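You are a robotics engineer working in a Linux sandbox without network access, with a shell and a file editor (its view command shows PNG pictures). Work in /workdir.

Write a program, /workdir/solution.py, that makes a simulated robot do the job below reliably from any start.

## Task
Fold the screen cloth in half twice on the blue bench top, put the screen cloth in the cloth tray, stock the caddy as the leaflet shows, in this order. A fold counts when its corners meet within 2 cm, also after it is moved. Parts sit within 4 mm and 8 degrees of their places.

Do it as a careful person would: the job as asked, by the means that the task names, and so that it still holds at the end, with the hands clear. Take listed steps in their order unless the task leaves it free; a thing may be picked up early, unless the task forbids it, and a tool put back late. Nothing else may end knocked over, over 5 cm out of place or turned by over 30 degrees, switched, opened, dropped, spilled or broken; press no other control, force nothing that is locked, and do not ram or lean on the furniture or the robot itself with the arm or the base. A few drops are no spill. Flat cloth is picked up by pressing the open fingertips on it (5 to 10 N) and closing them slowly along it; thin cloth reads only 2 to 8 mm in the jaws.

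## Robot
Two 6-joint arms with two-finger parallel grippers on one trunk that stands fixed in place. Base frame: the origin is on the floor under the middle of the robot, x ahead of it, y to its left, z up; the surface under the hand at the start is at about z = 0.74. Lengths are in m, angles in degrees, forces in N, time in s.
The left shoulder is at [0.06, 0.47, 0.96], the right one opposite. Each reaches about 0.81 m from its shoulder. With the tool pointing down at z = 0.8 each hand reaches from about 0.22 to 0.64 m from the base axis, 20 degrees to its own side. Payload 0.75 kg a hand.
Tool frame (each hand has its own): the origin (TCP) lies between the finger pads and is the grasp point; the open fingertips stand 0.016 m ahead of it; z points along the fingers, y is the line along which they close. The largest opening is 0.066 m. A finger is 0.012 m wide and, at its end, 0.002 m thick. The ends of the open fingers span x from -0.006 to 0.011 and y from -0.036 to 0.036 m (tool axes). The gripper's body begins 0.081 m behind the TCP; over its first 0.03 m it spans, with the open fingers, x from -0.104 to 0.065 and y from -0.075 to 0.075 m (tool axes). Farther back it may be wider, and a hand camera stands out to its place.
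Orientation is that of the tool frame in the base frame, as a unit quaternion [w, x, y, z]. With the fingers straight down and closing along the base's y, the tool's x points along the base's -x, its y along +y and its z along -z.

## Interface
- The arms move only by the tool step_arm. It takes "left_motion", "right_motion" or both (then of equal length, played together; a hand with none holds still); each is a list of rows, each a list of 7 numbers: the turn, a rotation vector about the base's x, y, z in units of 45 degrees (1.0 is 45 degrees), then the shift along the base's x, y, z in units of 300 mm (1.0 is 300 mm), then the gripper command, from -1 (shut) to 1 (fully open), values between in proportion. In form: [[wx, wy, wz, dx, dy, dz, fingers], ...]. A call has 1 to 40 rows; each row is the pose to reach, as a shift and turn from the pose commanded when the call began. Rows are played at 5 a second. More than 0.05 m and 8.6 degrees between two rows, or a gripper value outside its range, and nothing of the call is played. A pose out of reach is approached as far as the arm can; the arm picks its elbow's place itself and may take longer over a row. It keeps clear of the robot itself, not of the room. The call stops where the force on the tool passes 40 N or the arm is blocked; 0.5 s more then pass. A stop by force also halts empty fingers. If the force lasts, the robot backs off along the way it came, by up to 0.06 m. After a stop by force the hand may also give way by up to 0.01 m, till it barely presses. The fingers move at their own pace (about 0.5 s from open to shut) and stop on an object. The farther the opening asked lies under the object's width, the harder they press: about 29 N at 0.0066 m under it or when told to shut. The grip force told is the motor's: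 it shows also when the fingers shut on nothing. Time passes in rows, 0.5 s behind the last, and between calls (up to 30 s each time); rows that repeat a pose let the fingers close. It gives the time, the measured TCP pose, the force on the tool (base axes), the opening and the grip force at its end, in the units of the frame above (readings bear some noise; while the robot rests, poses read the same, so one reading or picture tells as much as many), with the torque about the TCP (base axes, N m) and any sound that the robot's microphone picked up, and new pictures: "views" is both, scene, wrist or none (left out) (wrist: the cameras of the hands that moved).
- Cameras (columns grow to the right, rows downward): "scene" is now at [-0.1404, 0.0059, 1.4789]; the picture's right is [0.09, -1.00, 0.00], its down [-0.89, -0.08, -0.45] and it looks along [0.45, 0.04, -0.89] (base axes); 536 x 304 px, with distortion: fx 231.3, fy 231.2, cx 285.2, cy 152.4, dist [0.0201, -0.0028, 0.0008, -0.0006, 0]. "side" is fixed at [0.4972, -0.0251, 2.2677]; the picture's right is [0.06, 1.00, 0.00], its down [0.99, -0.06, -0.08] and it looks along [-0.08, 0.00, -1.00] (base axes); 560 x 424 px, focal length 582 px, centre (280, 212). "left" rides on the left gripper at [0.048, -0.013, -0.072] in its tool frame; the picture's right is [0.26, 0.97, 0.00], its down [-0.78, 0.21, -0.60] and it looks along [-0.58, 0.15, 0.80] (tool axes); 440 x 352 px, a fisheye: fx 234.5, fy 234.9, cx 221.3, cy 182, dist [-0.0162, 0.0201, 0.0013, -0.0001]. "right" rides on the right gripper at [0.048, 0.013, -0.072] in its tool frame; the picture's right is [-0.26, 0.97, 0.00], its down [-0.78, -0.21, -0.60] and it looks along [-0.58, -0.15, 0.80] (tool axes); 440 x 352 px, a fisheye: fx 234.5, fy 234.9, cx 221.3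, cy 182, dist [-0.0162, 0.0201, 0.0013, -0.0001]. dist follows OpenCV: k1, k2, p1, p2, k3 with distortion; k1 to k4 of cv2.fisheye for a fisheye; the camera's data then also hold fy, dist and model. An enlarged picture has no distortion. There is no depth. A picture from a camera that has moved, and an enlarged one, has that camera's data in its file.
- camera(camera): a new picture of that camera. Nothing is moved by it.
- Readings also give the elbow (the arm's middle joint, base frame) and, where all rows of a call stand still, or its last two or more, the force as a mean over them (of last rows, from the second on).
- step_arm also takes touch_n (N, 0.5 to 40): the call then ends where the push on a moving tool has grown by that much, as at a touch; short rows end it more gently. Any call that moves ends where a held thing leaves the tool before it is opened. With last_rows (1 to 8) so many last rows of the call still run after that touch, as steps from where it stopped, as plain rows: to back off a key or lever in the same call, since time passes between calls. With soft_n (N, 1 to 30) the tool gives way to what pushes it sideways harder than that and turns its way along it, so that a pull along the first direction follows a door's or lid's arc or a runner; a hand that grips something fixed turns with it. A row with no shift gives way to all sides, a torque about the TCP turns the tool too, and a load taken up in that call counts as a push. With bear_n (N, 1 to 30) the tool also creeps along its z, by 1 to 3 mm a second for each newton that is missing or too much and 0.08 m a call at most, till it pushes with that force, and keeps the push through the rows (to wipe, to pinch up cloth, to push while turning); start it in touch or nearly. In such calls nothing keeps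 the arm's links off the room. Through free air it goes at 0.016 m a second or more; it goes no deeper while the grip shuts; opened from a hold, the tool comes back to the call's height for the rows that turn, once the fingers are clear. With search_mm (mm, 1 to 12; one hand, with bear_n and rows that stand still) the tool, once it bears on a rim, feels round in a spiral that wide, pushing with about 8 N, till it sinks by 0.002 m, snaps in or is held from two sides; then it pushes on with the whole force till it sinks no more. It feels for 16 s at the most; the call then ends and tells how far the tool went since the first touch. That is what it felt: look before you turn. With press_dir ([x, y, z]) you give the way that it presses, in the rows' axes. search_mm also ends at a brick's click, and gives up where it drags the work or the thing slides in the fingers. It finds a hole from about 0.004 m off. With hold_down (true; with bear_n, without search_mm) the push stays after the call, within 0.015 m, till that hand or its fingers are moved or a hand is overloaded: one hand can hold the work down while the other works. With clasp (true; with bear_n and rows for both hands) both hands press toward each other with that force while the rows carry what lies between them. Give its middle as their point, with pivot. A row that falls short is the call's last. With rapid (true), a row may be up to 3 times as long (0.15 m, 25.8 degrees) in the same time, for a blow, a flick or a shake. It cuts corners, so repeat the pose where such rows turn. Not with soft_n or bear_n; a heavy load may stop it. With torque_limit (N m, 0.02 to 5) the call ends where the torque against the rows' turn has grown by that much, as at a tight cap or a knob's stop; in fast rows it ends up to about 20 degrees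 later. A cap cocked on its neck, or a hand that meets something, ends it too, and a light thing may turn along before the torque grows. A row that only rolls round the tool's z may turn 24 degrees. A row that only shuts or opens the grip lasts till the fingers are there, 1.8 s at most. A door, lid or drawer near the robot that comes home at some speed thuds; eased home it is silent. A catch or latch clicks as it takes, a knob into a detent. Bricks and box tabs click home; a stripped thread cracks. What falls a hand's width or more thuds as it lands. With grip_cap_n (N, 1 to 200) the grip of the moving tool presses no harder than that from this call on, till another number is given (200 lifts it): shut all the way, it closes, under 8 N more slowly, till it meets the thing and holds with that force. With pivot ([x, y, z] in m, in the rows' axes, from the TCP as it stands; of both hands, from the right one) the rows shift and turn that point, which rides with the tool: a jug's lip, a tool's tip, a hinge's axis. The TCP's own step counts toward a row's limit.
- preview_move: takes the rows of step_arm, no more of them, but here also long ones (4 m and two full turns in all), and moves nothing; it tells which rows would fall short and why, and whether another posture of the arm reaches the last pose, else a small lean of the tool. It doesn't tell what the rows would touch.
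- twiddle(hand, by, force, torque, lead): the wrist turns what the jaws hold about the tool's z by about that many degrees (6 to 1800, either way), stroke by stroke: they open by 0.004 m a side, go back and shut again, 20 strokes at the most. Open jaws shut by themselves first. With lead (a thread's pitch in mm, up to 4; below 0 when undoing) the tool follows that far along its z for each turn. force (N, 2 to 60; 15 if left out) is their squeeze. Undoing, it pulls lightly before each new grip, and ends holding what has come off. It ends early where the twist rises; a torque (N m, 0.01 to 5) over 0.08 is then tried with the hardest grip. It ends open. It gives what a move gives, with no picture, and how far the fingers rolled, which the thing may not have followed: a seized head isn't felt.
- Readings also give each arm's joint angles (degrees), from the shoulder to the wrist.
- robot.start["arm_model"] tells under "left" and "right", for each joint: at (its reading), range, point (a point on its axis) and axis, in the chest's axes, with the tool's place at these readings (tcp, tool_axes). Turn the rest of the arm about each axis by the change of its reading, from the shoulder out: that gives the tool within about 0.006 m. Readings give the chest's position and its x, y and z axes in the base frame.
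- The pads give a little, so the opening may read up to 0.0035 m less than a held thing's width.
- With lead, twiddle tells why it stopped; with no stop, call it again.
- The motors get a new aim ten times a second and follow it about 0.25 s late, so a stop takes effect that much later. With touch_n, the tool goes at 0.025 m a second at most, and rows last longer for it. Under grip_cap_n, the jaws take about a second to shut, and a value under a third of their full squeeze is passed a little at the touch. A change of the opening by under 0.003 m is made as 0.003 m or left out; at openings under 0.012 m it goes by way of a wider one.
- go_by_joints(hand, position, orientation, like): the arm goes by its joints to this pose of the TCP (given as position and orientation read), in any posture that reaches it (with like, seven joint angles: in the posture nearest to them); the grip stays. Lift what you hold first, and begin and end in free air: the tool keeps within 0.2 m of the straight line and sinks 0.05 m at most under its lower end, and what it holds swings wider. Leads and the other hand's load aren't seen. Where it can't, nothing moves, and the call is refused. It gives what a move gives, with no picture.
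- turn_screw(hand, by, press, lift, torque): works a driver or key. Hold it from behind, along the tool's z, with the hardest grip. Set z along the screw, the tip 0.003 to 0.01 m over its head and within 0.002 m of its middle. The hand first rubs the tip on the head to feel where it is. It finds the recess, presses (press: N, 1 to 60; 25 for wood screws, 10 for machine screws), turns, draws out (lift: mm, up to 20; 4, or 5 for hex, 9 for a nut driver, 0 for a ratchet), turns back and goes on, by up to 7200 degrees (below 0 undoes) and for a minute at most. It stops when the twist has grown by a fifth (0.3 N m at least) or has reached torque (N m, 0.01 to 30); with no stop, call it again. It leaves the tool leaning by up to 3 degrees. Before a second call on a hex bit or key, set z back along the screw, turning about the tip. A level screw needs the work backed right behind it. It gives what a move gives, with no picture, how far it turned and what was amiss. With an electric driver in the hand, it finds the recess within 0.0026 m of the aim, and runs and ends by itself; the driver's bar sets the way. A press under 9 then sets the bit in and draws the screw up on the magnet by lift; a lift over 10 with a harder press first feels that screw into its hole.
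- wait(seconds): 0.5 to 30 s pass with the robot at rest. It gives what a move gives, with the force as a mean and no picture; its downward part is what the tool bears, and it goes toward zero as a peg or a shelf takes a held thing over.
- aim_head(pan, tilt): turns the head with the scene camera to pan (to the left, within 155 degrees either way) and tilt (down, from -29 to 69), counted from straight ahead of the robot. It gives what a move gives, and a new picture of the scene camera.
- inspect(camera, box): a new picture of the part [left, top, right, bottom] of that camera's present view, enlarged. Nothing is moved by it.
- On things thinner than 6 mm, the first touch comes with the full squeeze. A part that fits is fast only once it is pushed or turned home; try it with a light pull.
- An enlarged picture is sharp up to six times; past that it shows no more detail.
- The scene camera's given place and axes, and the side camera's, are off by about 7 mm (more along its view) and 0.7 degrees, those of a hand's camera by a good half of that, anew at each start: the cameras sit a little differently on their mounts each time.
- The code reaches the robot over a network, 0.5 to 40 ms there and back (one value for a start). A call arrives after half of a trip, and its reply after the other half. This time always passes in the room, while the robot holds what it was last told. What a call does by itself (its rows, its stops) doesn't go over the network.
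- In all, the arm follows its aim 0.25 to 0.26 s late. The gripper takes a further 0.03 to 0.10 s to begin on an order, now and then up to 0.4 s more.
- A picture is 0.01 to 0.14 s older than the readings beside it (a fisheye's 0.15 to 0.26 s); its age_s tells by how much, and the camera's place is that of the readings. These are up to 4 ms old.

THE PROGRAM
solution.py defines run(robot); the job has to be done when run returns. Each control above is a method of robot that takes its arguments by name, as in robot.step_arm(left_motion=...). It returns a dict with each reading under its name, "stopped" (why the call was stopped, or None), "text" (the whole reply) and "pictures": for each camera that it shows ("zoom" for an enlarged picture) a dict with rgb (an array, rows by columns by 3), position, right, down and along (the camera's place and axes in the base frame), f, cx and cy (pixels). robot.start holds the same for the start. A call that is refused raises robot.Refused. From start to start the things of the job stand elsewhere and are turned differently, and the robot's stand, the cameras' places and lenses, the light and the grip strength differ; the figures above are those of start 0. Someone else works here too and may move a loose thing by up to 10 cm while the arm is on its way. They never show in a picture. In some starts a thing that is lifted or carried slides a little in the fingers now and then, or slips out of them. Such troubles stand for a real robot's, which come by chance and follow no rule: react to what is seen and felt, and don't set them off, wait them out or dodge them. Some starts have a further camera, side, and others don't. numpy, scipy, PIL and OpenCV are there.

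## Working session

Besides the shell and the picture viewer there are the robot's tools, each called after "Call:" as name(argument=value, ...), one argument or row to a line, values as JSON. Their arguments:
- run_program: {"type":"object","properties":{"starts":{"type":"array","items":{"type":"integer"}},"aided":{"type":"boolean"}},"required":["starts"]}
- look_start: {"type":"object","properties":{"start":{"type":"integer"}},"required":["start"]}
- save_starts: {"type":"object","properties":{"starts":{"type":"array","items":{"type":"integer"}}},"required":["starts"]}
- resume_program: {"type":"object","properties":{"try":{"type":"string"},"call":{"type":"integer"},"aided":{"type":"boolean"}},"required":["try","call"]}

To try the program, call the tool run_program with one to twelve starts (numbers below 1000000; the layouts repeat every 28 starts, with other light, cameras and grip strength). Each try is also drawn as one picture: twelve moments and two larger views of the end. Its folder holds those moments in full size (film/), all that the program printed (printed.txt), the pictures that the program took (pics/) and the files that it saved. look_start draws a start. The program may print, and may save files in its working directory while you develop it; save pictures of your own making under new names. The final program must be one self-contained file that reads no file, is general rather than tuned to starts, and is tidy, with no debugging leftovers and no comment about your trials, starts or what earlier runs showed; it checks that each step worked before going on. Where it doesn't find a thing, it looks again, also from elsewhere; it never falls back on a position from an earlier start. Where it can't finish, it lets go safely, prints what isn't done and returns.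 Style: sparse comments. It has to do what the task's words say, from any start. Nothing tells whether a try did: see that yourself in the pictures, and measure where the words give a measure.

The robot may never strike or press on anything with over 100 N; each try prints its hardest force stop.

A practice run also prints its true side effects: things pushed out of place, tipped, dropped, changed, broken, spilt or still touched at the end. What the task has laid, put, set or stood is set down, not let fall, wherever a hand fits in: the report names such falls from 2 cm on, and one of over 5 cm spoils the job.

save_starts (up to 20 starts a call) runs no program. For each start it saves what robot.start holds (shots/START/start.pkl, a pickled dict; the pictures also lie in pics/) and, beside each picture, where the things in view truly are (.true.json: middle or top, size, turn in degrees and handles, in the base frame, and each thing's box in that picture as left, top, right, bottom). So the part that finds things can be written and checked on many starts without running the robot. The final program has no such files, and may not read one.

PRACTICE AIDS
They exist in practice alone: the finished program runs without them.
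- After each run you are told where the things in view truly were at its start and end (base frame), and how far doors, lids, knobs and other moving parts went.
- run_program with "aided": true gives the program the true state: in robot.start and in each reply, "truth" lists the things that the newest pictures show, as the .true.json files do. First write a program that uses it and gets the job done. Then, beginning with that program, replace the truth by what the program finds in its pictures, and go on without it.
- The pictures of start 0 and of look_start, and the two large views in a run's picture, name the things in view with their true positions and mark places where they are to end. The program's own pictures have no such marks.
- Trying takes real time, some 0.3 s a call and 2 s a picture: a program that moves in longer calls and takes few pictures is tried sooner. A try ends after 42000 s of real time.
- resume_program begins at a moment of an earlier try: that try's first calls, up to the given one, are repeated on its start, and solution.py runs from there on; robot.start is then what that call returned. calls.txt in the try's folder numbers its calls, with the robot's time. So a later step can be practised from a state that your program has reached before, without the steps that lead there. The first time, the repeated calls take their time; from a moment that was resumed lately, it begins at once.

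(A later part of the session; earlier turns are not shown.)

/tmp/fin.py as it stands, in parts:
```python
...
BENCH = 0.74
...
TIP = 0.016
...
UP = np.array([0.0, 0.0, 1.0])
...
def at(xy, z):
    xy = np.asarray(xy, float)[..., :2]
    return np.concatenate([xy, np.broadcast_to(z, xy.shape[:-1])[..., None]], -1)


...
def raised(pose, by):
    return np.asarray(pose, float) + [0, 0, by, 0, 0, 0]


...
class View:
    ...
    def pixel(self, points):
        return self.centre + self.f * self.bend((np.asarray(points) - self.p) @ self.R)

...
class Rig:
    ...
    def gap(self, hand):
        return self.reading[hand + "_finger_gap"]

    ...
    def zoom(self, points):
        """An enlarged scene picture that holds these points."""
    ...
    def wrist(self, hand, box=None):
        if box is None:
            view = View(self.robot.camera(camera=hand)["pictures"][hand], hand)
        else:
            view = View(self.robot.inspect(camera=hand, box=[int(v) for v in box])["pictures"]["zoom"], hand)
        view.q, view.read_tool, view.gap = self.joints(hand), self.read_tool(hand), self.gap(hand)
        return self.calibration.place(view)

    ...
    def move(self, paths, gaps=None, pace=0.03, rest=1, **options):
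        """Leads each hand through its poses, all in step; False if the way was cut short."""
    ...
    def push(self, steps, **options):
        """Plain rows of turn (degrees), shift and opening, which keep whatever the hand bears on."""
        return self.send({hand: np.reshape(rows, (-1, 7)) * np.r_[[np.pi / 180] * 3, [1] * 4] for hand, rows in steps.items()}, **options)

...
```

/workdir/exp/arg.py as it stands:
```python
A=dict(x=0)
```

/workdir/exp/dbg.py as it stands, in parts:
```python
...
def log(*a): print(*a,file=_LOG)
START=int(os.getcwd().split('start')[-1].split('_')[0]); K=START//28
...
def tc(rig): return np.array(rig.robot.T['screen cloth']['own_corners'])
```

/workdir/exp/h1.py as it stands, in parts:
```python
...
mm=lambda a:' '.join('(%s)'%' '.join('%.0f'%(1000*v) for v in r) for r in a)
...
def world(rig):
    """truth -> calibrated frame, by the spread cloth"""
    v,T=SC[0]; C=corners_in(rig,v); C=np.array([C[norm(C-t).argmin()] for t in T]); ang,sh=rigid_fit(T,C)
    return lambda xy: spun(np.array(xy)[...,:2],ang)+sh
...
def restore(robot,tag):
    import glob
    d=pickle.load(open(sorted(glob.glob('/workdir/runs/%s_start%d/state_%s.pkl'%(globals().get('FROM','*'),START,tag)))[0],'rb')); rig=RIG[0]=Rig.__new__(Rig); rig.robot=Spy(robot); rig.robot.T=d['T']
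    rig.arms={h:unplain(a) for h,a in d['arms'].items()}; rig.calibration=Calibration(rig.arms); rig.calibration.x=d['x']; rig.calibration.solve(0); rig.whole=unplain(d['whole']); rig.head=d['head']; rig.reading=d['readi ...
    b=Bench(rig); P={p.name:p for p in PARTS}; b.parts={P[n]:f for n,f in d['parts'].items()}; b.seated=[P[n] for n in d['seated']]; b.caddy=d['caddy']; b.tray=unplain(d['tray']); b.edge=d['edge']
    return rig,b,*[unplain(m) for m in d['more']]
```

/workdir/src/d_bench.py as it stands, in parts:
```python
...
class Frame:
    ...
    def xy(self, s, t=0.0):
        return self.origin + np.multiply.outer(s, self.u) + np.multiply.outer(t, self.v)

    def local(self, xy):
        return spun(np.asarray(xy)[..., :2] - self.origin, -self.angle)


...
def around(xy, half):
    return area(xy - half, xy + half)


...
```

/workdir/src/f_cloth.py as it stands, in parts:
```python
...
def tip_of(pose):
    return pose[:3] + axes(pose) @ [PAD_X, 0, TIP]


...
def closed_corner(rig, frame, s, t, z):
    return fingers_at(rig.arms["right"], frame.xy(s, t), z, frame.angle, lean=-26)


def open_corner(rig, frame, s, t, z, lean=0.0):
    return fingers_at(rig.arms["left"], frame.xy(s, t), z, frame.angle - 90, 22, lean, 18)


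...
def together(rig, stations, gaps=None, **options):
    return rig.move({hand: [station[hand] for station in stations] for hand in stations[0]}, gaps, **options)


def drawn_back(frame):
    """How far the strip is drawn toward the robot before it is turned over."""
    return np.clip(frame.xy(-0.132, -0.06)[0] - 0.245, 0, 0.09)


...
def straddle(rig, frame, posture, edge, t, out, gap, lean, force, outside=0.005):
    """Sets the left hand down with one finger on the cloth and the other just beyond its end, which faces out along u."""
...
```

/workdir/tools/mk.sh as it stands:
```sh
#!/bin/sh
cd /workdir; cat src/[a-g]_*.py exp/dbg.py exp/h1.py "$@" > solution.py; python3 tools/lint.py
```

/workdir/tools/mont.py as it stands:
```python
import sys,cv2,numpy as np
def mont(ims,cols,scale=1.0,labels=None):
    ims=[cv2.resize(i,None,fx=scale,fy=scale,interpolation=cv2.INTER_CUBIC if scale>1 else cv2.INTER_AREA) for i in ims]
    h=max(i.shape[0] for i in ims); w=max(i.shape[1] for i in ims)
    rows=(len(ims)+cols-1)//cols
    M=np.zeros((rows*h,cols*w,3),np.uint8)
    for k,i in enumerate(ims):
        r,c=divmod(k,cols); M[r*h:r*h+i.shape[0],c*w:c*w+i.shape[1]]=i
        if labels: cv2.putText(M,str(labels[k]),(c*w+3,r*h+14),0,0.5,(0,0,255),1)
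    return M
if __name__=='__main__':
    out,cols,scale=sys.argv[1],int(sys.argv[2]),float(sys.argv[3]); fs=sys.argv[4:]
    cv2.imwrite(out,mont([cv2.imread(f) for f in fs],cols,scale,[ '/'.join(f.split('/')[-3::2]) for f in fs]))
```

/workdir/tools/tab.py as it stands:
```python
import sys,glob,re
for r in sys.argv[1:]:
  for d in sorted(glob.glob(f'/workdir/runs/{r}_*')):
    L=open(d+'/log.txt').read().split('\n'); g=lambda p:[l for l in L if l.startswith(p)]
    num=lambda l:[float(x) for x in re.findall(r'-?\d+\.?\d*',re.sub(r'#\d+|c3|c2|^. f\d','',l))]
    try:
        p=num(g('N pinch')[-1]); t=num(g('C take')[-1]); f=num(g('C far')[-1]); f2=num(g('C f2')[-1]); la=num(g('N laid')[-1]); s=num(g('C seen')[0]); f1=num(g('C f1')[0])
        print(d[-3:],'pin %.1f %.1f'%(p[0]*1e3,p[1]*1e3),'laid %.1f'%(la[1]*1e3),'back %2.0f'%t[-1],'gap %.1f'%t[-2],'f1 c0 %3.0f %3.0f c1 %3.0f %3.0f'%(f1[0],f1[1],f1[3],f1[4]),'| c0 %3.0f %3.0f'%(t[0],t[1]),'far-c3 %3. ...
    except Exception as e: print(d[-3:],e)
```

```bash
cd /workdir; ls runs/190_start409 | head -20; python3 tools/tab.py 190; for s in 409 410; do grep -vE '^(P|N (tray|parts|others))' runs/190_start$s/log.txt | cut -c1-170; done; grep -h '^R' runs/190_*/log.txt | cut -c1-30
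```

```text
calls.txt
film.png
k_004z.pkl
k_006r.pkl
k_008r.pkl
k_010r.pkl
k_012r.pkl
k_014z.pkl
k_016z.pkl
k_018l.pkl
k_020l.pkl
k_022l.pkl
k_024l.pkl
k_026z.pkl
k_027z.pkl
k_029z.pkl
k_031r.pkl
k_034z.pkl
k_036z.pkl
k_037l.pkl
401 pin 2.5 2.5 laid 2.5 back 32 gap 8.4 f1 c0   4   3 c1   3   2 | c0   2   4 far-c3   6   3 | seen c0   2   4 c1  12   4 c2   8   0  16 1
402 pin 2.5 2.3 laid 2.3 back 82 gap 3.0 f1 c0   6   6 c1   3   4 | c0   1   8 far-c3   6   6 | seen c0  -0   8 c1  21   9 c2  15   6  17 1
403 pin 2.3 2.3 laid 2.3 back 39 gap 4.3 f1 c0   3   8 c1   3   7 | c0   1  10 far-c3   4   9 | seen c0   1  10 c1   8  13 c2   5   8  15 1
404 pin 2.4 2.4 laid 2.4 back 38 gap 4.3 f1 c0   5   7 c1   5   7 | c0   0   9 far-c3   5   7 | seen c0   2   6 c1  11  10 c2   6   7  19 1
405 pin 2.5 2.4 laid 2.4 back 26 gap 4.5 f1 c0   5   2 c1   4   3 | c0   1   4 far-c3   4   2 | seen c0   1   4 c1  10   7 c2   6   3  15 1
406 pin 2.4 2.4 laid 2.4 back 56 gap 2.7 f1 c0   6   8 c1   5   9 | c0   0  11 far-c3   4  10 | seen c0   2  11 c1  22   9 c2  16   4  16 1
407 pin 2.5 2.5 laid 2.3 back 31 gap 3.2 f1 c0   6   4 c1   5   4 | c0   1   7 far-c3   4   4 | seen c0   1   7 c1  15   9 c2   7   6  14 1
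408 pin 2.6 2.6 laid 2.4 back 27 gap 2.6 f1 c0   6   6 c1   3   8 | c0   0   8 far-c3   4   7 | seen c0   2   7 c1  24   7 c2  15   3  17 1
409 pin 2.6 2.3 laid 2.3 back 34 gap 10.9 f1 c0   4   8 c1   3   3 | c0  -5  15 far-c3  -0  13 | seen c0  -2  12 c1   6  18 c2 -130 -43  15 1
410 pin 2.4 6.5 laid 2.3 back 32 gap 2.7 f1 c0  20   7 c1  17  45 | c0  -1  30 far-c3   2  28 | seen c0  -1  30 c1  -3  26 c2 -146 -74  12 1
411 pin 2.5 2.5 laid 2.4 back 40 gap 4.3 f1 c0   4   7 c1   3   4 | c0   0  10 far-c3   6   9 | seen c0  -1   9 c1   8  10 c2   4   6  18 1
412 pin 2.4 2.4 laid 2.4 back 27 gap 3.8 f1 c0   5   4 c1   4   2 | c0  -3   6 far-c3   1   3 | seen c0  -2   5 c1  10   3 c2  -0   1  15 1
N plan #34 [411.   95.1] 0.0 19.0 []
N down #43 [ 1.2 -0.8] [-1.4 -1.2]
N pinch #45 [0.0026, 0.0023] [-0.3 -1.2] [-0.9 -1.1] -0.0 2.1
N hang #48 (138 -16 42) (143 -8 40) (-151 17 48) (-151 10 40)
N laid #50 [0.0023, 0.0023]
C f1 #54 (4 8 1) (3 3 2) c3,c2 (150 57) (-148 67) [-146.7   71.4] [155.   66.3] [nan 3.6]
N near #57 [-147.2   69.2]
SAVE strip 58
N land #63 [-6.4  5.3] None 4.3 3.0
C f1 #64 (3 8 1) (-3 2 13) c3,c2 (150 57) (-122 65) 12.9
N closed #67 11.6
N again #69 10.9
N again #71 10.9
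C take #73 (-5 15 -1) (25 -0 75) c3,c2 (134 58) (-162 64) 10.9 34.0
C far #76 (-5 15 -1) (81 69 88) c3,c2 (134 58) (-67 -6) [133.   66.3] [133.6  71. ]
N cling #85 [0. 0.]
C f2 #86 (-2 12 1) (4 17 11) (-130 -43 16) max 147 top 41 c3 (134 59 0) 
C tap #93 (-2 12 1) (4 18 10) (-130 -43 16) max 148 top 41 c3 (134 59 0) 
C first #97 (-2 12 1) (4 18 10) (-130 -43 16) max 148 top 41 c3 (134 59 0) [138.6  75.5] [-0.5 -0.8]
C tap #103 (-2 12 -1) (6 18 4) (-130 -43 15) max 150 top 42 c3 (134 59 1) 
C seen #107 (-2 12 -1) (6 18 4) (-130 -43 15) max 150 top 42 c3 (134 59 1) [140.6  77. ] [-0.5 -0.5] 7.0 5.1
SAVE packet 109
N crease #111 -143.1
N land #116 [-10.6  -7.2] -14.9 3.0 -5.4
N land #124 [-2.3 -3.7] None 2.6 -5.0
C land #124 (-2 12 -1) (6 18 4) (-124 -47 13) max 146 top 42 c3 (134 59 1) 
C hold #126 (-1 11 0) (8 18 5) (-92 -64 21) max 130 top 44 c3 (131 64 0) [-28.9   9.1] 5.6
C mid #128 (-6 12 0) (-2 24 2) (-59 -72 61) max 126 top 73 c3 (56 68 0) 5.3
C down #130 (-6 12 -1) (-4 26 1) (-80 -67 27) max 123 top 46 c3 (66 64 5) 5.0
SAVE tray 134
C first #137 (-6 12 0) (-4 25 2) (-122 -68 20) max 152 top 45 c3 (66 65 4) [67.3 89.8] [-1.8  0.5]
C tap #144 (-6 12 0) (-4 25 0) (-122 -68 20) max 152 top 45 c3 (66 65 4) 
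C seen #148 (-6 12 0) (-4 25 0) (-122 -68 20) max 152 top 45 c3 (66 65 4) [67.3 92. ] [-1.3  0. ] 4.2 3.4
FAILED #150 end
R cloth max 152 xy 151 off (-7 17 6) | parts true [-255.5   85.6] z-29 t0 true [-160.5 -196.7] z-29 t0 true [-317.5  298.1] z-29 t0 true [-159.4   39.9] z-29 t0 true [-25
N plan #34 [411.   84.3] -1.6 18.6 ['inspection torch']
N --- #34 inspection torch [41.9  0. ] 12.0 12.0
N gap #40 25.4 21.1
N plan #49 [411.   84.3] -1.6 18.6 []
N down #61 [1.1 0.2] [ 2.7 -2.6]
STOP call 62 stopped in row 2 (left hand): the held thing left the tool; the commanded pose is now the measured one
N pinch #72 [0.0024, 0.0065] [ 0.4 -0.9] [ 5.9 -6.8] 22.5 5.7
N hang #75 (132 1 39) (148 0 40) (-149 11 32) (-163 7 60)
N laid #77 [0.0024, 0.0023]
C f1 #81 (20 7 0) (17 45 0) c3,c2 (129 61) (-166 31) [-149.5   75.7] [149.2  69.8] [nan 1.6]
N near #84 [-150.7   75.3]
SAVE strip 85
N land #90 [-5.3  4.6] -4.9 5.0 3.2
STOP call 91 stopped in row 5 (left hand): the force on the tool passed its limit at 40 N (the readings are from after the stop); the commanded pose is now the measured o
C f1 #92 (10 17 0) (28 41 1) c3,c2 (128 61) (-167 30) 12.1
N closed #95 2.7
C take #97 (-1 30 0) (39 48 59) c3,c2 (111 61) (-185 22) 2.7 32.4
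C far #100 (-1 30 0) (64 101 70) c3,c2 (110 61) (-67 -34) [128.8  69.8] [111.5  89.3]
N cling #109 [0. 0.]
C f2 #110 (-1 30 0) (-12 26 15) (-146 -74 12) max 179 top 43 c3 (110 61 0) 
C tap #118 (-1 30 0) (-3 26 12) (-146 -74 12) max 179 top 43 c3 (110 61 0) 
C first #122 (-1 30 0) (-3 26 12) (-146 -74 12) max 179 top 43 c3 (110 61 0) [108.5  91.6] [-3.3 -5. ]
C tap #128 (-1 30 0) (-3 26 12) (-146 -74 12) max 179 top 43 c3 (110 61 0) 
C seen #132 (-1 30 0) (-3 26 12) (-146 -74 12) max 179 top 43 c3 (110 61 0) [108.5  91.8] [-3.3 -5. ] 0.0 3.8
SAVE packet 134
N crease #136 -139.3
N land #141 [-9.3 -6. ] -13.4 3.5 -5.3
C land #141 (-1 30 0) (-3 27 12) (-143 -70 23) max 175 top 42 c3 (110 61 0) 
C hold #143 (1 30 0) (-0 27 12) (-133 -65 31) max 168 top 39 c3 (115 58 0) [-35.5   4.1] 10.8
C mid #145 (-2 30 0) (-3 28 12) (-67 -64 77) max 138 top 78 c3 (67 42 0) 5.6
C down #147 (-3 30 0) (-8 31 12) (-99 -71 51) max 148 top 56 c3 (73 50 4) 5.7
SAVE tray 151
C first #154 (-3 30 0) (-8 31 11) (-127 -97 16) max 178 top 43 c3 (71 51 4) [71.3 82.3] [-7.5 -0.5]
C tap #160 (-3 29 0) (-7 30 11) (-126 -97 16) max 177 top 43 c3 (71 51 4) 
C seen #164 (-3 29 0) (-7 30 11) (-126 -97 16) max 177 top 43 c3 (71 51 4) [71.  83.5] [-7.3 -0.8] 0.0 7.6
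FAILED #166 end
R cloth max 177 xy 176 off (-17 11 5) | parts true [-204.1 -198.7] z-29 t0 true [-279.4 -286.3] z-29 t0 true [-290.1   -7.6] z-29 t0 true [-241.6    2.9] z-29 t0 true [-1
R cloth max 15 xy 6 off (-1 23
R cloth max 23 xy 21 off (2 20
R cloth max 17 xy 12 off (-6 2
R cloth max 19 xy 15 off (-4 2
R cloth max 15 xy 7 off (-6 18
R cloth max 21 xy 18 off (-1 2
R cloth max 19 xy 19 off (4 14
R cloth max 23 xy 22 off (-2 3
R cloth max 152 xy 151 off (-7
R cloth max 177 xy 176 off (-1
R cloth max 16 xy 6 off (-6 20
R cloth max 17 xy 15 off (-4 1
```

```bash
cd /workdir
cat > tools/tk.py <<'E'
import sys,glob,re
rows=[]
for r in sys.argv[1:]:
  for d in sorted(glob.glob(f'/workdir/runs/{r}_*')):
    L=open(d+'/log.txt').read().split('\n'); g=lambda p:[l for l in L if l.startswith(p)]
    num=lambda l:[float(x) for x in re.findall(r'-?\d+\.?\d*|nan',re.sub(r'#\d+|c3|c2|^. f\d','',l.replace('None','nan')))]
    try:
        k=[i for i,l in enumerate(L) if l.startswith('N closed')][0]
        la=num([l for l in L[:k] if l.startswith('N land')][-1]); t=num(g('C take')[-1]); f1=num(g('C f1')[0]); fa=num(g('C f1')[1]); ne=num(g('N near')[-1]); cl=num(L[k])[0]
        rows.append((cl,'%s d %2.0f dv %2.0f | beyond %5.1f true %5.1f inset %4.1f z %.1f lean %.1f | loose c1-c2 %3.0f %3.0f %3.0f c2 moved %3.0f %3.0f | closed %4.1f %4.1f drag %3.0f %3.0f | c1-c2 %3.0f %3.0f %3.0f'%(d[-3:],f1[3],f1[4],la[2],la[0]+ne[0]-f1[8],f1[9]-(la[1]+ne[1]-14),la[3],la[4],*fa[3:6],fa[8]-f1[8],fa[9]-f1[9],cl,t[-2],fa[1]-f1[1],t[1]-f1[1],*t[3:6])))
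    except Exception as e: print(d[-3:],e)
for r in sorted(rows): print(r[1])
E
python3 tools/tk.py 184 185 190
```

```text
410 d 17 dv 45 | beyond  -4.9 true  10.0 inset -34.9 z 5.0 lean 3.2 | loose c1-c2  28  41   1 c2 moved  -1  -1 | closed  2.7  2.7 drag  10  23 | c1-c2  39  48  59
395 d  4 dv  5 | beyond   nan true  -5.5 inset  4.3 z 4.7 lean 3.1 | loose c1-c2  -3   3  28 c2 moved  25  -2 | closed  2.9  2.9 drag   0   1 | c1-c2   1   2  30
393 d  3 dv  3 | beyond   nan true  -4.2 inset  5.6 z 3.9 lean 3.2 | loose c1-c2  -1   4   9 c2 moved  27  -4 | closed  3.0  3.0 drag   1   1 | c1-c2   1   4   7
402 d  3 dv  4 | beyond   nan true  -4.8 inset  7.8 z 3.7 lean 3.2 | loose c1-c2  -6   1  23 c2 moved  29  -2 | closed  3.0  3.0 drag   1   2 | c1-c2   2  -1  29
407 d  5 dv  4 | beyond   nan true  -3.9 inset  8.3 z 3.4 lean 3.1 | loose c1-c2  -2   3  22 c2 moved  28  -2 | closed  3.3  3.2 drag   2   3 | c1-c2   0  -7  30
381 d  5 dv  5 | beyond   nan true  -3.1 inset  4.5 z 4.9 lean 3.2 | loose c1-c2  -2   5   8 c2 moved  32  -3 | closed  3.8  3.8 drag   0  -1 | c1-c2  -0   6   7
400 d  3 dv  9 | beyond   nan true  -4.1 inset -0.3 z 3.3 lean 3.2 | loose c1-c2  -2   9   4 c2 moved  26  -1 | closed  3.8  3.8 drag   0   1 | c1-c2   0   9   4
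412 d  4 dv  2 | beyond  -5.6 true  -4.3 inset  8.2 z 4.7 lean 3.0 | loose c1-c2  -4   1  10 c2 moved  28  -2 | closed  3.8  3.8 drag   0   2 | c1-c2  -0   3   9
378 d  4 dv  6 | beyond  -4.0 true  -1.4 inset  5.2 z 3.0 lean 3.0 | loose c1-c2  -3   5   4 c2 moved  26  -2 | closed  4.2  3.8 drag   1   2 | c1-c2  -0   6   5
396 d  1 dv  3 | beyond   nan true  -4.7 inset  8.7 z 4.0 lean 3.2 | loose c1-c2  -3   0  10 c2 moved  26  -2 | closed  4.2  4.2 drag  -1  19 | c1-c2  -1   1   8
403 d  3 dv  7 | beyond  -6.2 true  -5.6 inset  3.5 z 3.7 lean 3.0 | loose c1-c2  -2   7   3 c2 moved  27  -2 | closed  4.3  4.3 drag   2   2 | c1-c2  -0   7   3
404 d  5 dv  7 | beyond  -4.0 true  -1.9 inset  3.7 z 4.2 lean 3.3 | loose c1-c2  -2   5   2 c2 moved  29  -1 | closed  4.3  4.3 drag   1   2 | c1-c2  -1   4   4
411 d  3 dv  4 | beyond   nan true  -4.3 inset  7.5 z 4.8 lean 3.2 | loose c1-c2  -2   4   9 c2 moved  27  -3 | closed  4.3  4.3 drag   3   3 | c1-c2   0   2   5
377 d  1 dv  2 | beyond   nan true  -6.0 inset  9.3 z 3.4 lean 3.0 | loose c1-c2  -3   2   7 c2 moved  30  -4 | closed  4.5  4.3 drag   0  17 | c1-c2  -0   1   7
385 d  1 dv  3 | beyond   nan true  -3.3 inset  4.9 z 3.0 lean 3.0 | loose c1-c2  -2   2   8 c2 moved  31  -4 | closed  4.5  4.5 drag   0  11 | c1-c2   0   2   6
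405 d  4 dv  3 | beyond   nan true  -5.3 inset  9.7 z 3.5 lean 2.9 | loose c1-c2  -2  -0  10 c2 moved  26  -1 | closed  4.5  4.5 drag   1   2 | c1-c2   0  -1   6
380 d  4 dv  8 | beyond   nan true  -4.2 inset  1.9 z 3.5 lean 3.0 | loose c1-c2  -2   7   9 c2 moved  29  -3 | closed  4.6  4.6 drag  -1  -1 | c1-c2   0   7   4
383 d  3 dv  6 | beyond   nan true  -3.1 inset  3.6 z 4.4 lean 3.3 | loose c1-c2  -1   6   3 c2 moved  29  -3 | closed  4.6  4.6 drag   0   0 | c1-c2  -1   5   4
379 d  4 dv  8 | beyond   nan true  -4.4 inset  1.9 z 4.4 lean 3.3 | loose c1-c2  -2   7   7 c2 moved  30  -3 | closed  4.7  4.7 drag   0  -1 | c1-c2  -0   6   7
390 d  2 dv  2 | beyond   nan true  -6.2 inset 10.1 z 3.9 lean 3.2 | loose c1-c2  -3   0   8 c2 moved  26  -3 | closed  4.7  4.4 drag   0   4 | c1-c2   0   0   7
399 d  1 dv  5 | beyond   nan true  -4.9 inset  8.8 z 3.6 lean 3.1 | loose c1-c2  -2   5   6 c2 moved  26  -3 | closed  4.7  4.7 drag  -1   0 | c1-c2  -0   4   5
392 d  3 dv  6 | beyond   nan true  -3.9 inset  3.2 z 5.0 lean 3.3 | loose c1-c2  -2   6   2 c2 moved  29  -1 | closed  5.0  5.0 drag   5   5 | c1-c2  -0   6   4
384 d  2 dv  3 | beyond   nan true  -3.8 inset  6.3 z 3.6 lean 3.1 | loose c1-c2  -2   2   7 c2 moved  27  -3 | closed  5.9  4.4 drag   3   6 | c1-c2  -1   1   7
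397 d  1 dv  3 | beyond   nan true  -7.0 inset  8.2 z 4.6 lean 3.4 | loose c1-c2  -3   2   9 c2 moved  25  -4 | closed  6.7  6.7 drag   0   0 | c1-c2   0   2   7
388 d  1 dv  3 | beyond   nan true  -5.3 inset  9.9 z 5.0 lean 3.0 | loose c1-c2  -3   0  12 c2 moved  27  -3 | closed  7.0  6.9 drag   0   0 | c1-c2  -1   1  15
386 d  4 dv  3 | beyond   nan true  -5.3 inset  5.9 z 5.5 lean 3.0 | loose c1-c2  -3   2  13 c2 moved  28  -5 | closed  7.6  6.3 drag   0   0 | c1-c2   1   1  10
376 d  3 dv  6 | beyond   nan true  -5.8 inset  3.9 z 5.0 lean 3.0 | loose c1-c2  -3   4  12 c2 moved  27  -4 | closed  7.7  8.4 drag   0  -1 | c1-c2  -1   5  15
391 d  2 dv  3 | beyond   nan true  -3.2 inset  9.3 z 4.0 lean 3.4 | loose c1-c2  -3   1  15 c2 moved  24  -5 | closed  7.7  8.7 drag   1   2 | c1-c2  33  13  72
401 d  3 dv  2 | beyond   nan true  -2.5 inset  8.3 z 4.1 lean 2.9 | loose c1-c2  -3   1  13 c2 moved  27  -2 | closed  7.7  8.4 drag   1   1 | c1-c2  -1   1  16
382 d  2 dv  2 | beyond   nan true  -5.2 inset  9.3 z 4.7 lean 3.1 | loose c1-c2  -3   1  12 c2 moved  27  -2 | closed  8.2  5.8 drag   1   4 | c1-c2   1   4   9
406 d  5 dv  9 | beyond   nan true  -4.5 inset  1.7 z 3.5 lean 3.1 | loose c1-c2  -2   5  21 c2 moved  25  -2 | closed 10.4  2.7 drag   1   3 | c1-c2   0   4  32
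394 d  2 dv  2 | beyond   nan true  -4.7 inset  6.5 z 3.7 lean 3.1 | loose c1-c2  -2   1  15 c2 moved  23  -3 | closed 10.6  8.6 drag   1   1 | c1-c2  -1  -0  21
398 d  3 dv  6 | beyond  -5.3 true  -5.3 inset  5.2 z 3.9 lean 3.0 | loose c1-c2  -3   4  16 c2 moved  24  -5 | closed 10.6  6.7 drag   0   0 | c1-c2  -2   4  20
408 d  3 dv  8 | beyond  -4.4 true  -3.6 inset -0.1 z 4.1 lean 2.8 | loose c1-c2  -1   5  20 c2 moved  25  -1 | closed 11.0  2.6 drag   0   2 | c1-c2  -0   5  32
387 d  1 dv  2 | beyond   nan true  -7.6 inset  7.7 z 3.6 lean 2.8 | loose c1-c2  -2   2  10 c2 moved  28  -5 | closed 11.1  8.6 drag   1   3 | c1-c2  -1   2  22
409 d  3 dv  3 | beyond   nan true  -5.6 inset  6.5 z 4.3 lean 3.0 | loose c1-c2  -3   2  13 c2 moved  26  -2 | closed 11.6 10.9 drag   0   7 | c1-c2  25  -0  75
```

```bash
cd /workdir && cat exp/e55.py | cut -c1-220; cat tools/arg2.sh; for r in 114 115 116 117 118 119 120 121 122 123 124 125 126 127 128; do d=$(ls -d runs/${r}_*); echo "$d $(grep -h '^A=' $d/solution.py 2>/dev/null) $(tail -1 $d/log.txt | cut -c1-110)"; done; ls runs/189*/ | grep -v '^[ks]_' ; cat exp/dbg.py | cut -c1-200
```

```text
FROM='113' if START<348 else '150'
RUN=int(os.getcwd().split('/')[-1].split('_')[0])
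if 'v' in A: A=dict(A,**A['v'][((RUN-A['base'])//A.get('n',3))%len(A['v'])])
def tips(rig,tag):
    v=rig.wrist('left'); p=v.pixel(tip_of(rig.pose('left'))); h=75
    z=rig.wrist('left',[p[0]-h*1.25,p[1]-h*1.1,p[0]+h*1.25,p[1]+h*.9]); cv2.imwrite('t_%s.png'%tag,z.rgb[...,::-1].astype(np.uint8))
def run(robot):
    rig,bench,frame,corner=restore(robot,'strip'); gap=A.get('gap',0.044); inset=A.get('inset',0.014)
    held, back = frame.local(tip_of(rig.pose("right"))), drawn_back(frame)
    straddle(rig, frame, open_corner, corner[0], corner[1] - inset, -1, gap, A.get('lean',2.5), A.get('force',9),A.get('outside',0.005))
    note('cloth',frame,'f1'); s0=frame.local(tip_of(rig.pose('left')))
    close_by(rig, frame.u, gap, gap / 2, A.get('roll',0), A.get('lead',0.004))
    g=rig.gap('left')*1000
    if g>7.5: rig.grip({"left": rig.gap("left") + 0.006}, rest=1); rig.grip({"left": 0.0}, rest=2, grip_cap_n=200)
    tips(rig,'c'); note('cloth',frame,'f1',g,rig.gap('left')*1000,frame.local(tip_of(rig.pose('left')))-s0)
    t, ahead = corner[1] - inset, frame.local(tip_of(rig.pose("left")))[0] - held[0]
    def both(s, z, ahead, aside=0.0):
        return {"left": open_corner(rig, frame, s + ahead, t + aside, z), "right": closed_corner(rig, frame, s, held[1] + 0.004 + aside, z)}
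    together(rig, [both(held[0] + 0.005, 0.03, ahead)], pace=0.01, rest=2); note('cloth',frame,'f1')
    together(rig, [both(held[0] - back + 0.02, 0.06, ahead + A.get('more',0.004))], pace=0.01, rest=2)
    tips(rig,'l'); note('cloth',frame,'take',rig.gap('left')*1000)
#!/bin/sh
cd /workdir; echo "A=dict($2)" > exp/arg.py; tools/mk.sh exp/arg.py exp/$1.py
runs/114_start340 A=dict(fix='swa') C take #24 (-1 9 1) (36 10 75) c3,c2 (98 53) (-196 49) closed 10.7 moved 5.4 s 9.6 w 9.9 a 10.1 up 10.1
runs/115_start343 A=dict(fix='swa') C take #24 (17 19 0) (-1 2 7) c3,c2 (82 48) (-152 60) closed 8.8 moved 3.0 s 8.8 w 8.6 a 7.8 up 6.0
runs/116_start347 A=dict(fix='swa') C take #20 (0 9 0) (-0 -1 4) c3,c2 (96 60) (-156 61) closed 9.0 moved 4.0 s 8.5 w 6.3 up 3.7
runs/117_start340 A=dict(fix='',base=117,n=3,v=[dict(gap=0.04,outside=0.007,lean=1.9,force=11,lead=0.003),dict(gap=0.044,outside=0.007,lean=1.6,force=11,lead=0.003)]) C take #12 (-1 9 1) (31 9 74) c3,c2 (94 60) (-203 49) closed 10.4 up 10.7
runs/118_start343 A=dict(fix='',base=117,n=3,v=[dict(gap=0.04,outside=0.007,lean=1.9,force=11,lead=0.003),dict(gap=0.044,outside=0.007,lean=1.6,force=11,lead=0.003)]) C take #12 (16 18 0) (30 19 71) c3,c2 (85 40) (-194 41) closed 10.7 up 10.9
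runs/119_start347 A=dict(fix='',base=117,n=3,v=[dict(gap=0.04,outside=0.007,lean=1.9,force=11,lead=0.003),dict(gap=0.044,outside=0.007,lean=1.6,force=11,lead=0.003)]) C take #13 (-2 11 0) (-0 -2 5) c3,c2 (84 83) (-164 57) closed 8.0 up 4.0
runs/120_start340 A=dict(fix='',base=117,n=3,v=[dict(gap=0.04,outside=0.007,lean=1.9,force=11,lead=0.003),dict(gap=0.044,outside=0.007,lean=1.6,force=11,lead=0.003)]) C take #13 (-1 10 1) (32 8 72) c3,c2 (95 58) (-201 49) closed 10.7 up 11.0
runs/121_start343 A=dict(fix='',base=117,n=3,v=[dict(gap=0.04,outside=0.007,lean=1.9,force=11,lead=0.003),dict(gap=0.044,outside=0.007,lean=1.6,force=11,lead=0.003)]) C take #12 (17 18 0) (30 17 74) c3,c2 (87 35) (-190 42) closed 11.2 up 11.2
runs/122_start347 A=dict(fix='',base=117,n=3,v=[dict(gap=0.04,outside=0.007,lean=1.9,force=11,lead=0.003),dict(gap=0.044,outside=0.007,lean=1.6,force=11,lead=0.003)]) C take #13 (-0 10 0) (-0 -3 7) c3,c2 (85 80) (-162 60) closed 8.0 up 4.0
runs/123_start340 A=dict(base=123,n=2,v=[dict(fix='T',lean=1.9),dict(fix='DE',lean=1.9),dict(rise=0.016)]) C take #22 (0 10 1) (32 8 76) c3,c2 (95 57) (-199 50) closed 10.4 open 17.4 tilted 9.6 T 9.6 up 9.6
runs/124_start343 A=dict(base=123,n=2,v=[dict(fix='T',lean=1.9),dict(fix='DE',lean=1.9),dict(rise=0.016)]) C take #20 (17 18 0) (-0 -11 35) c3,c2 (86 40) (-153 60) closed 10.4 open 17.2 tilted 2.3 T 2.3 up 2.3
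runs/125_start340 A=dict(base=123,n=2,v=[dict(fix='T',lean=1.9),dict(fix='DE',lean=1.9),dict(rise=0.016)]) C take #30 (-0 9 1) (33 5 72) c3,c2 (98 54) (-195 51) closed 10.7 up 5.1 down 0.4 D 9.6 up 6.7 down -0.3 E 9.9
runs/126_start343 A=dict(base=123,n=2,v=[dict(fix='T',lean=1.9),dict(fix='DE',lean=1.9),dict(rise=0.016)]) C take #30 (17 18 0) (-2 -5 28) c3,c2 (86 37) (-152 56) closed 10.9 up 6.8 down 0.6 D 9.9 up 5.6 down -0.2 E 6
runs/127_start340 A=dict(base=123,n=2,v=[dict(fix='T',lean=1.9),dict(fix='DE',lean=1.9),dict(rise=0.016)]) C take #13 (-1 10 1) (34 10 75) c3,c2 (98 55) (-198 52) closed 10.7 up 10.7
runs/128_start343 A=dict(base=123,n=2,v=[dict(fix='T',lean=1.9),dict(fix='DE',lean=1.9),dict(rise=0.016)]) C take #12 (16 19 0) (29 21 78) c3,c2 (87 37) (-190 43) closed 11.4 up 11.4
calls.txt
film.png
log.txt
printed.txt
solution.py
t_a.png
t_b.png
t_c.png
t_d.png
import os,time,pickle
np.set_printoptions(precision=4,suppress=True,linewidth=200)
_LOG=open('log.txt','w',buffering=1)
def log(*a): print(*a,file=_LOG)
START=int(os.getcwd().split('start')[-1].split('_')[0]); K=START//28
class Spy:
    def __init__(s,rb): s.rb=rb; s.start=rb.start; s.Refused=rb.Refused; s.T={t['name']:t for t in rb.start.get('truth',[])}; s.T0=dict(s.T); s.n=0
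    def __getattr__(s,n):
        def f(**k):
            r=getattr(s.rb,n)(**k); s.n+=1
            for t in r.get('truth',[]) or []:
                o=s.T.get(t['name']); key='centre' if 'centre' in t else 'top'
                if o and key in t and t['name']!='screen cloth' and abs(o[key][2]-t[key][2])<0.002 and abs(t[key][2]-s.T0.get(t['name'],o)[key][2])<0.002 and np.hypot(*(np.array(o[key])-t[key])[:2])>0
                if o and t['name']=='screen cloth' and min(o['lies_open'],t['lies_open'])>0.95 and np.hypot(*(np.array(o[key])-t[key])[:2])>0.008: log('MOVED call',s.n,t['name'],o[key],t[key])
                s.T[t['name']]=t
            if r.get('stopped'): log('STOP call',s.n,r['stopped'])
            elif n=='step_arm' and any(w in r['text'] for w in('short','reach','could not','limit')): log('SHORT call',s.n,[l[max(0,max(l.find(w) for w in('short','reach','limit'))-100):][:200] for l 
            return r
        return f
def st(rig,tag,*hs):
    for h in hs or HANDS: log(tag,'#',rig.robot.n,h,rig.pose(h).round(3),'gap',rig.gap(h),'F',rig.reading[h+'_force'],rig.reading[h+'_grip_force'])
def tc(rig): return np.array(rig.robot.T['screen cloth']['own_corners'])
```

```bash
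cd /workdir && cat > exp/e64.py <<'E'
FROM='184' if START<388 else '185' if START<401 else '190'
RUN=int(os.getcwd().split('/')[-1].split('_')[0])
if 'v' in A: A=dict(A,**A['v'][((RUN-A['base'])//A.get('n',3))%len(A['v'])])
def tips(rig,tag):
    v=rig.wrist('left'); p=v.pixel(tip_of(rig.pose('left'))); h=75
    z=rig.wrist('left',[p[0]-h*1.25,p[1]-h*1.1,p[0]+h*1.25,p[1]+h*.9]); cv2.imwrite('t_%s.png'%tag,z.rgb[...,::-1].astype(np.uint8))
def run(robot):
    rig,bench,frame,corner=restore(robot,'strip'); gap=A.get('gap',0.04); inset=A.get('inset',0.014); loose=A.get('loose',0.013)
    def tell(tag):
        rig.zoom(around(frame.xy(0.0),0.2)); Q=tc(rig)[[3,0,1,2]]; L=np.c_[frame.local(world(rig)(Q)),Q[:,2]-0.741]; p=rig.pose('left'); g=rig.gap('left')
        s=frame.local(tip_of(p)); log(tag,mm([L[1]-L[0],L[2]-L[3],L[0,:2],L[3]]),'rear %.1f gap %.1f z %.1f lean %.1f F %s'%((s[0]-g/2)*1000,g*1000,(tip_of(p)[2]-BENCH)*1000,p[5],np.round(rig.reading['left_force'])))
        if tag in A.get('pics','12abcdef'): tips(rig,tag)
    held, back = frame.local(tip_of(rig.pose("right"))), drawn_back(frame)
    straddle(rig, frame, open_corner, corner[0], corner[1] - inset, -1, gap, A.get('lean',2.7), A.get('force',8),A.get('outside',0.005)); tell('0')
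    def row(part):
        tip=at(-frame.v,0)*np.interp(part,A.get('p',[0.4,0.8]),[0,A.get('roll',10)])
        return np.r_[tip,at(frame.u*((gap-loose)/2*part+A.get('lead',0.004)*min(1,3*part)),np.interp(part,A.get('p',[0.4,0.8]),[0,A.get('ease',0.002)]))+np.cross(np.radians(tip),TIP*UP),gap+(loose-gap)*part]
    base=np.zeros(7)
    for tag,parts in ((('1',[.1,.2,.3,.4]),('2',[.5,.6,.7]),('a',[.8,.9,1,1,1])) if A.get('film') else (('a',[*np.linspace(.1,1,10),1,1]),)):
        rig.push({'left':[row(p)-base for p in parts]},grip_cap_n=20); base=row(parts[-1])*([1]*6+[0]); tell(tag)
    pose = raised(rig.pose("left"), A.get('rise',0.003))
    rig.move({"left": pose}, pace=0.002)
    rig.move({"left": pose + [*A.get('shift',-0.003) * frame.u, 0, 0, 0, 0]}, {"left": 0.0}, pace=0.002, rest=3); tell('b')
    t, ahead = corner[1] - inset, frame.local(tip_of(rig.pose("left")))[0] - held[0]
    def both(s, z, ahead, aside=0.0):
        return {"left": open_corner(rig, frame, s + ahead, t + aside, z), "right": closed_corner(rig, frame, s, held[1] + 0.004 + aside, z)}
    together(rig, [both(held[0] + 0.005, 0.03, ahead), both(held[0] - back + 0.02, 0.06, ahead + 0.004)], pace=0.01, rest=2); tell('d')
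E
tools/arg2.sh e64 "film=1"; grep -H 'SAVE strip' runs/184_*/log.txt runs/190_*/log.txt | sed 's/runs.//; s/.log.txt:SAVE strip//' | tr '\n' ';'
```

```text
184_start376 59;184_start377 64;184_start378 77;184_start379 64;184_start380 62;184_start381 59;184_start382 78;184_start383 60;184_start384 61;184_start385 82;184_start386 72;184_start387 85;190_start401 64;190_start402 63;190_start403 62;190_start404 59;190_start405 66;190_start406 77;190_start407 62;190_start408 59;190_start409 58;190_start410 85;190_start411 59;190_start412 66;
```

Call:
resume_program(
  try="190_start409",
  call=58,
  aided=true,
)

```text
start 409: the program ran to its end; ended at 120 s after 27 calls; force stops 0; side effects: cs cloth is still touched; picture: runs/191_start409/film.png
truly, at the start (base frame, m): screen cloth middle [0.397, 0.068, 0.741], its own corners [[0.251, 0.221, 0.741], [0.243, -0.077, 0.741], [0.542, -0.08, 0.742], [0.548, 0.209, 0.741]], 100% lying open; blue bench top top [0.535, 0.025, 0.74], turned -90.0 degrees; cloth tray inside top [0.385, 0.36, 0.744], turned -90.0 degrees; cleaning caddy middle [0.518, -0.411, 0.754], turned -89.0 degrees; solvent bottle middle [0.387, -0.519, 0.793], turned 156.0 degrees; screen spray middle [0.293, -0.296, 0.794], turned 68.0 degrees; finger cot tube middle [0.39, -0.396, 0.775], turned -9.0 degrees; air blower middle [0.233, -0.199, 0.794], turned 111.0 degrees; swab tube middle [0.442, -0.143, 0.783], turned 63.0 degrees; lens brush middle [0.293, -0.406, 0.78], turned -78.0 degrees; inspection torch middle [0.352, -0.225, 0.782], turned -46.0 degrees; sticker tub middle [0.233, -0.339, 0.769], turned -1.0 degrees; cloth tray middle [0.385, 0.36, 0.752], turned -90.0 degrees
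truly, at the end (base frame, m): screen cloth middle [0.395, 0.095, 0.755], its own corners [[0.538, 0.172, 0.741], [0.27, 0.16, 0.816], [0.248, 0.155, 0.741], [0.544, 0.155, 0.742]], 48% lying open; blue bench top top [0.535, 0.025, 0.74], turned -90.0 degrees; cloth tray inside top [0.385, 0.36, 0.744], turned -90.0 degrees; cleaning caddy middle [0.518, -0.411, 0.754], turned -89.0 degrees; solvent bottle middle [0.387, -0.519, 0.793], turned 156.0 degrees; screen spray middle [0.293, -0.296, 0.794], turned 68.0 degrees; finger cot tube middle [0.39, -0.396, 0.775], turned -9.0 degrees; air blower middle [0.233, -0.199, 0.794], turned 111.0 degrees; swab tube middle [0.442, -0.143, 0.783], turned 63.0 degrees; lens brush middle [0.293, -0.406, 0.78], turned -78.0 degrees; inspection torch middle [0.352, -0.225, 0.782], turned -46.0 degrees; sticker tub middle [0.233, -0.339, 0.769], turned -1.0 degrees; cloth tray middle [0.385, 0.36, 0.752], turned -90.0 degrees
```

Call:
resume_program(
  try="185_start396",
  call=75,
  aided=true,
)

```text
start 396: the program ran to its end; ended at 158 s after 28 calls; force stops 0; side effects: cs cloth is still touched; picture: runs/192_start396/film.png
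truly, at the start (base frame, m): screen cloth middle [0.408, 0.162, 0.741], its own corners [[0.249, 0.301, 0.741], [0.268, 0.004, 0.741], [0.566, 0.028, 0.742], [0.545, 0.316, 0.741]], 100% lying open; blue bench top top [0.535, 0.125, 0.74], turned -90.0 degrees; cloth tray inside top [0.385, 0.46, 0.744], turned -90.0 degrees; cleaning caddy middle [0.465, -0.237, 0.754], turned -92.0 degrees; solvent bottle middle [0.212, -0.112, 0.793], turned -21.0 degrees; screen spray middle [0.48, -0.032, 0.794], turned -90.0 degrees; finger cot tube middle [0.293, -0.414, 0.775], turned 147.0 degrees; air blower middle [0.338, -0.203, 0.794], turned -84.0 degrees; swab tube middle [0.289, -0.329, 0.783], turned 60.0 degrees; lens brush middle [0.314, -0.14, 0.78], turned -93.0 degrees; inspection torch middle [0.256, -0.038, 0.782], turned 156.0 degrees; sticker tub middle [0.225, -0.371, 0.769], turned -43.0 degrees; leaflet middle [0.702, -0.089, 0.873], turned -78.0 degrees
truly, at the end (base frame, m): screen cloth middle [0.409, 0.119, 0.743], its own corners [[0.539, 0.216, 0.742], [0.278, 0.159, 0.751], [0.279, 0.159, 0.745], [0.545, 0.207, 0.741]], 49% lying open; blue bench top top [0.535, 0.125, 0.74], turned -90.0 degrees; cloth tray inside top [0.385, 0.46, 0.744], turned -90.0 degrees; cleaning caddy middle [0.465, -0.237, 0.754], turned -92.0 degrees; solvent bottle middle [0.212, -0.112, 0.793], turned -21.0 degrees; screen spray middle [0.576, -0.4, 0.794], turned -128.0 degrees; finger cot tube middle [0.293, -0.414, 0.775], turned 147.0 degrees; air blower middle [0.338, -0.203, 0.794], turned -84.0 degrees; swab tube middle [0.289, -0.329, 0.783], turned 60.0 degrees; lens brush middle [0.314, -0.14, 0.78], turned -93.0 degrees; inspection torch middle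 [0.256, -0.038, 0.782], turned 156.0 degrees; sticker tub middle [0.225, -0.371, 0.769], turned -43.0 degrees; cloth tray middle [0.385, 0.46, 0.752], turned -90.0 degrees; leaflet middle [0.702, -0.089, 0.873], turned -78.0 degrees
```

```bash
cd /workdir && cat runs/19[12]_*/log.txt; python3 tools/mont.py v/a.png 6 0.55 $(for r in 191 192; do for t in 1 2 a b d d; do ls runs/${r}_*/t_$t.png; done; done)
```

```text
N land #5 [-6.3  5.2] None 4.2 3.2
0 (4 8 1) (4 3 6) (150 57) (-147 67 0) rear -153.7 gap 40.6 z 4.2 lean 3.2 F [-4.  8. 17.]
1 (3 8 1) (-1 3 14) (150 57) (-139 65 0) rear -140.8 gap 28.7 z 4.1 lean 3.1 F [-12.   8.  12.]
2 (1 10 0) (-5 1 17) (150 57) (-126 65 0) rear -130.0 gap 20.8 z 5.1 lean 11.0 F [-2. -0. 10.]
a (1 10 0) (-7 1 17) (150 57) (-125 65 0) rear -129.3 gap 14.2 z 4.8 lean 12.8 F [-10.   8.  14.]
b (0 12 -1) (-9 1 19) (149 57) (-125 64 0) rear -130.5 gap 11.2 z 6.6 lean 13.0 F [ 7. -9. -8.]
d (-6 17 -1) (22 5 75) (132 60) (-164 61 0) rear -141.4 gap 11.2 z 61.6 lean 0.0 F [ 8. -8. -8.]
N land #6 [-4.6  3.6] None 3.8 3.2
0 (3 5 1) (1 2 2) (148 60) (-150 65 0) rear -155.2 gap 40.7 z 3.8 lean 3.2 F [-7. 10. 14.]
1 (-0 6 1) (-2 0 7) (146 61) (-141 63 0) rear -144.4 gap 29.6 z 3.9 lean 3.1 F [-9.  6. 15.]
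2 (-0 6 1) (-4 1 7) (146 61) (-126 61 0) rear -130.7 gap 20.9 z 5.2 lean 11.3 F [-1.  3.  8.]
a (-0 6 1) (-5 1 7) (146 61) (-125 61 0) rear -129.7 gap 12.5 z 4.1 lean 13.2 F [-7.  5. 14.]
b (-6 10 1) (-1 0 7) (138 68) (-133 56 3) rear -134.8 gap 4.6 z 8.7 lean 12.3 F [ 3. -7. -6.]
SHORT call 25 ch, approached as far as the arm can: row 1 (row 1: the arm can't take that pose from this posture; short by 0.012 m and 3.0 degrees)
d (-6 10 1) (-1 0 6) (138 68) (-133 56 4) rear -135.0 gap 4.6 z 8.8 lean 12.2 F [ 2. -7. -5.]
```

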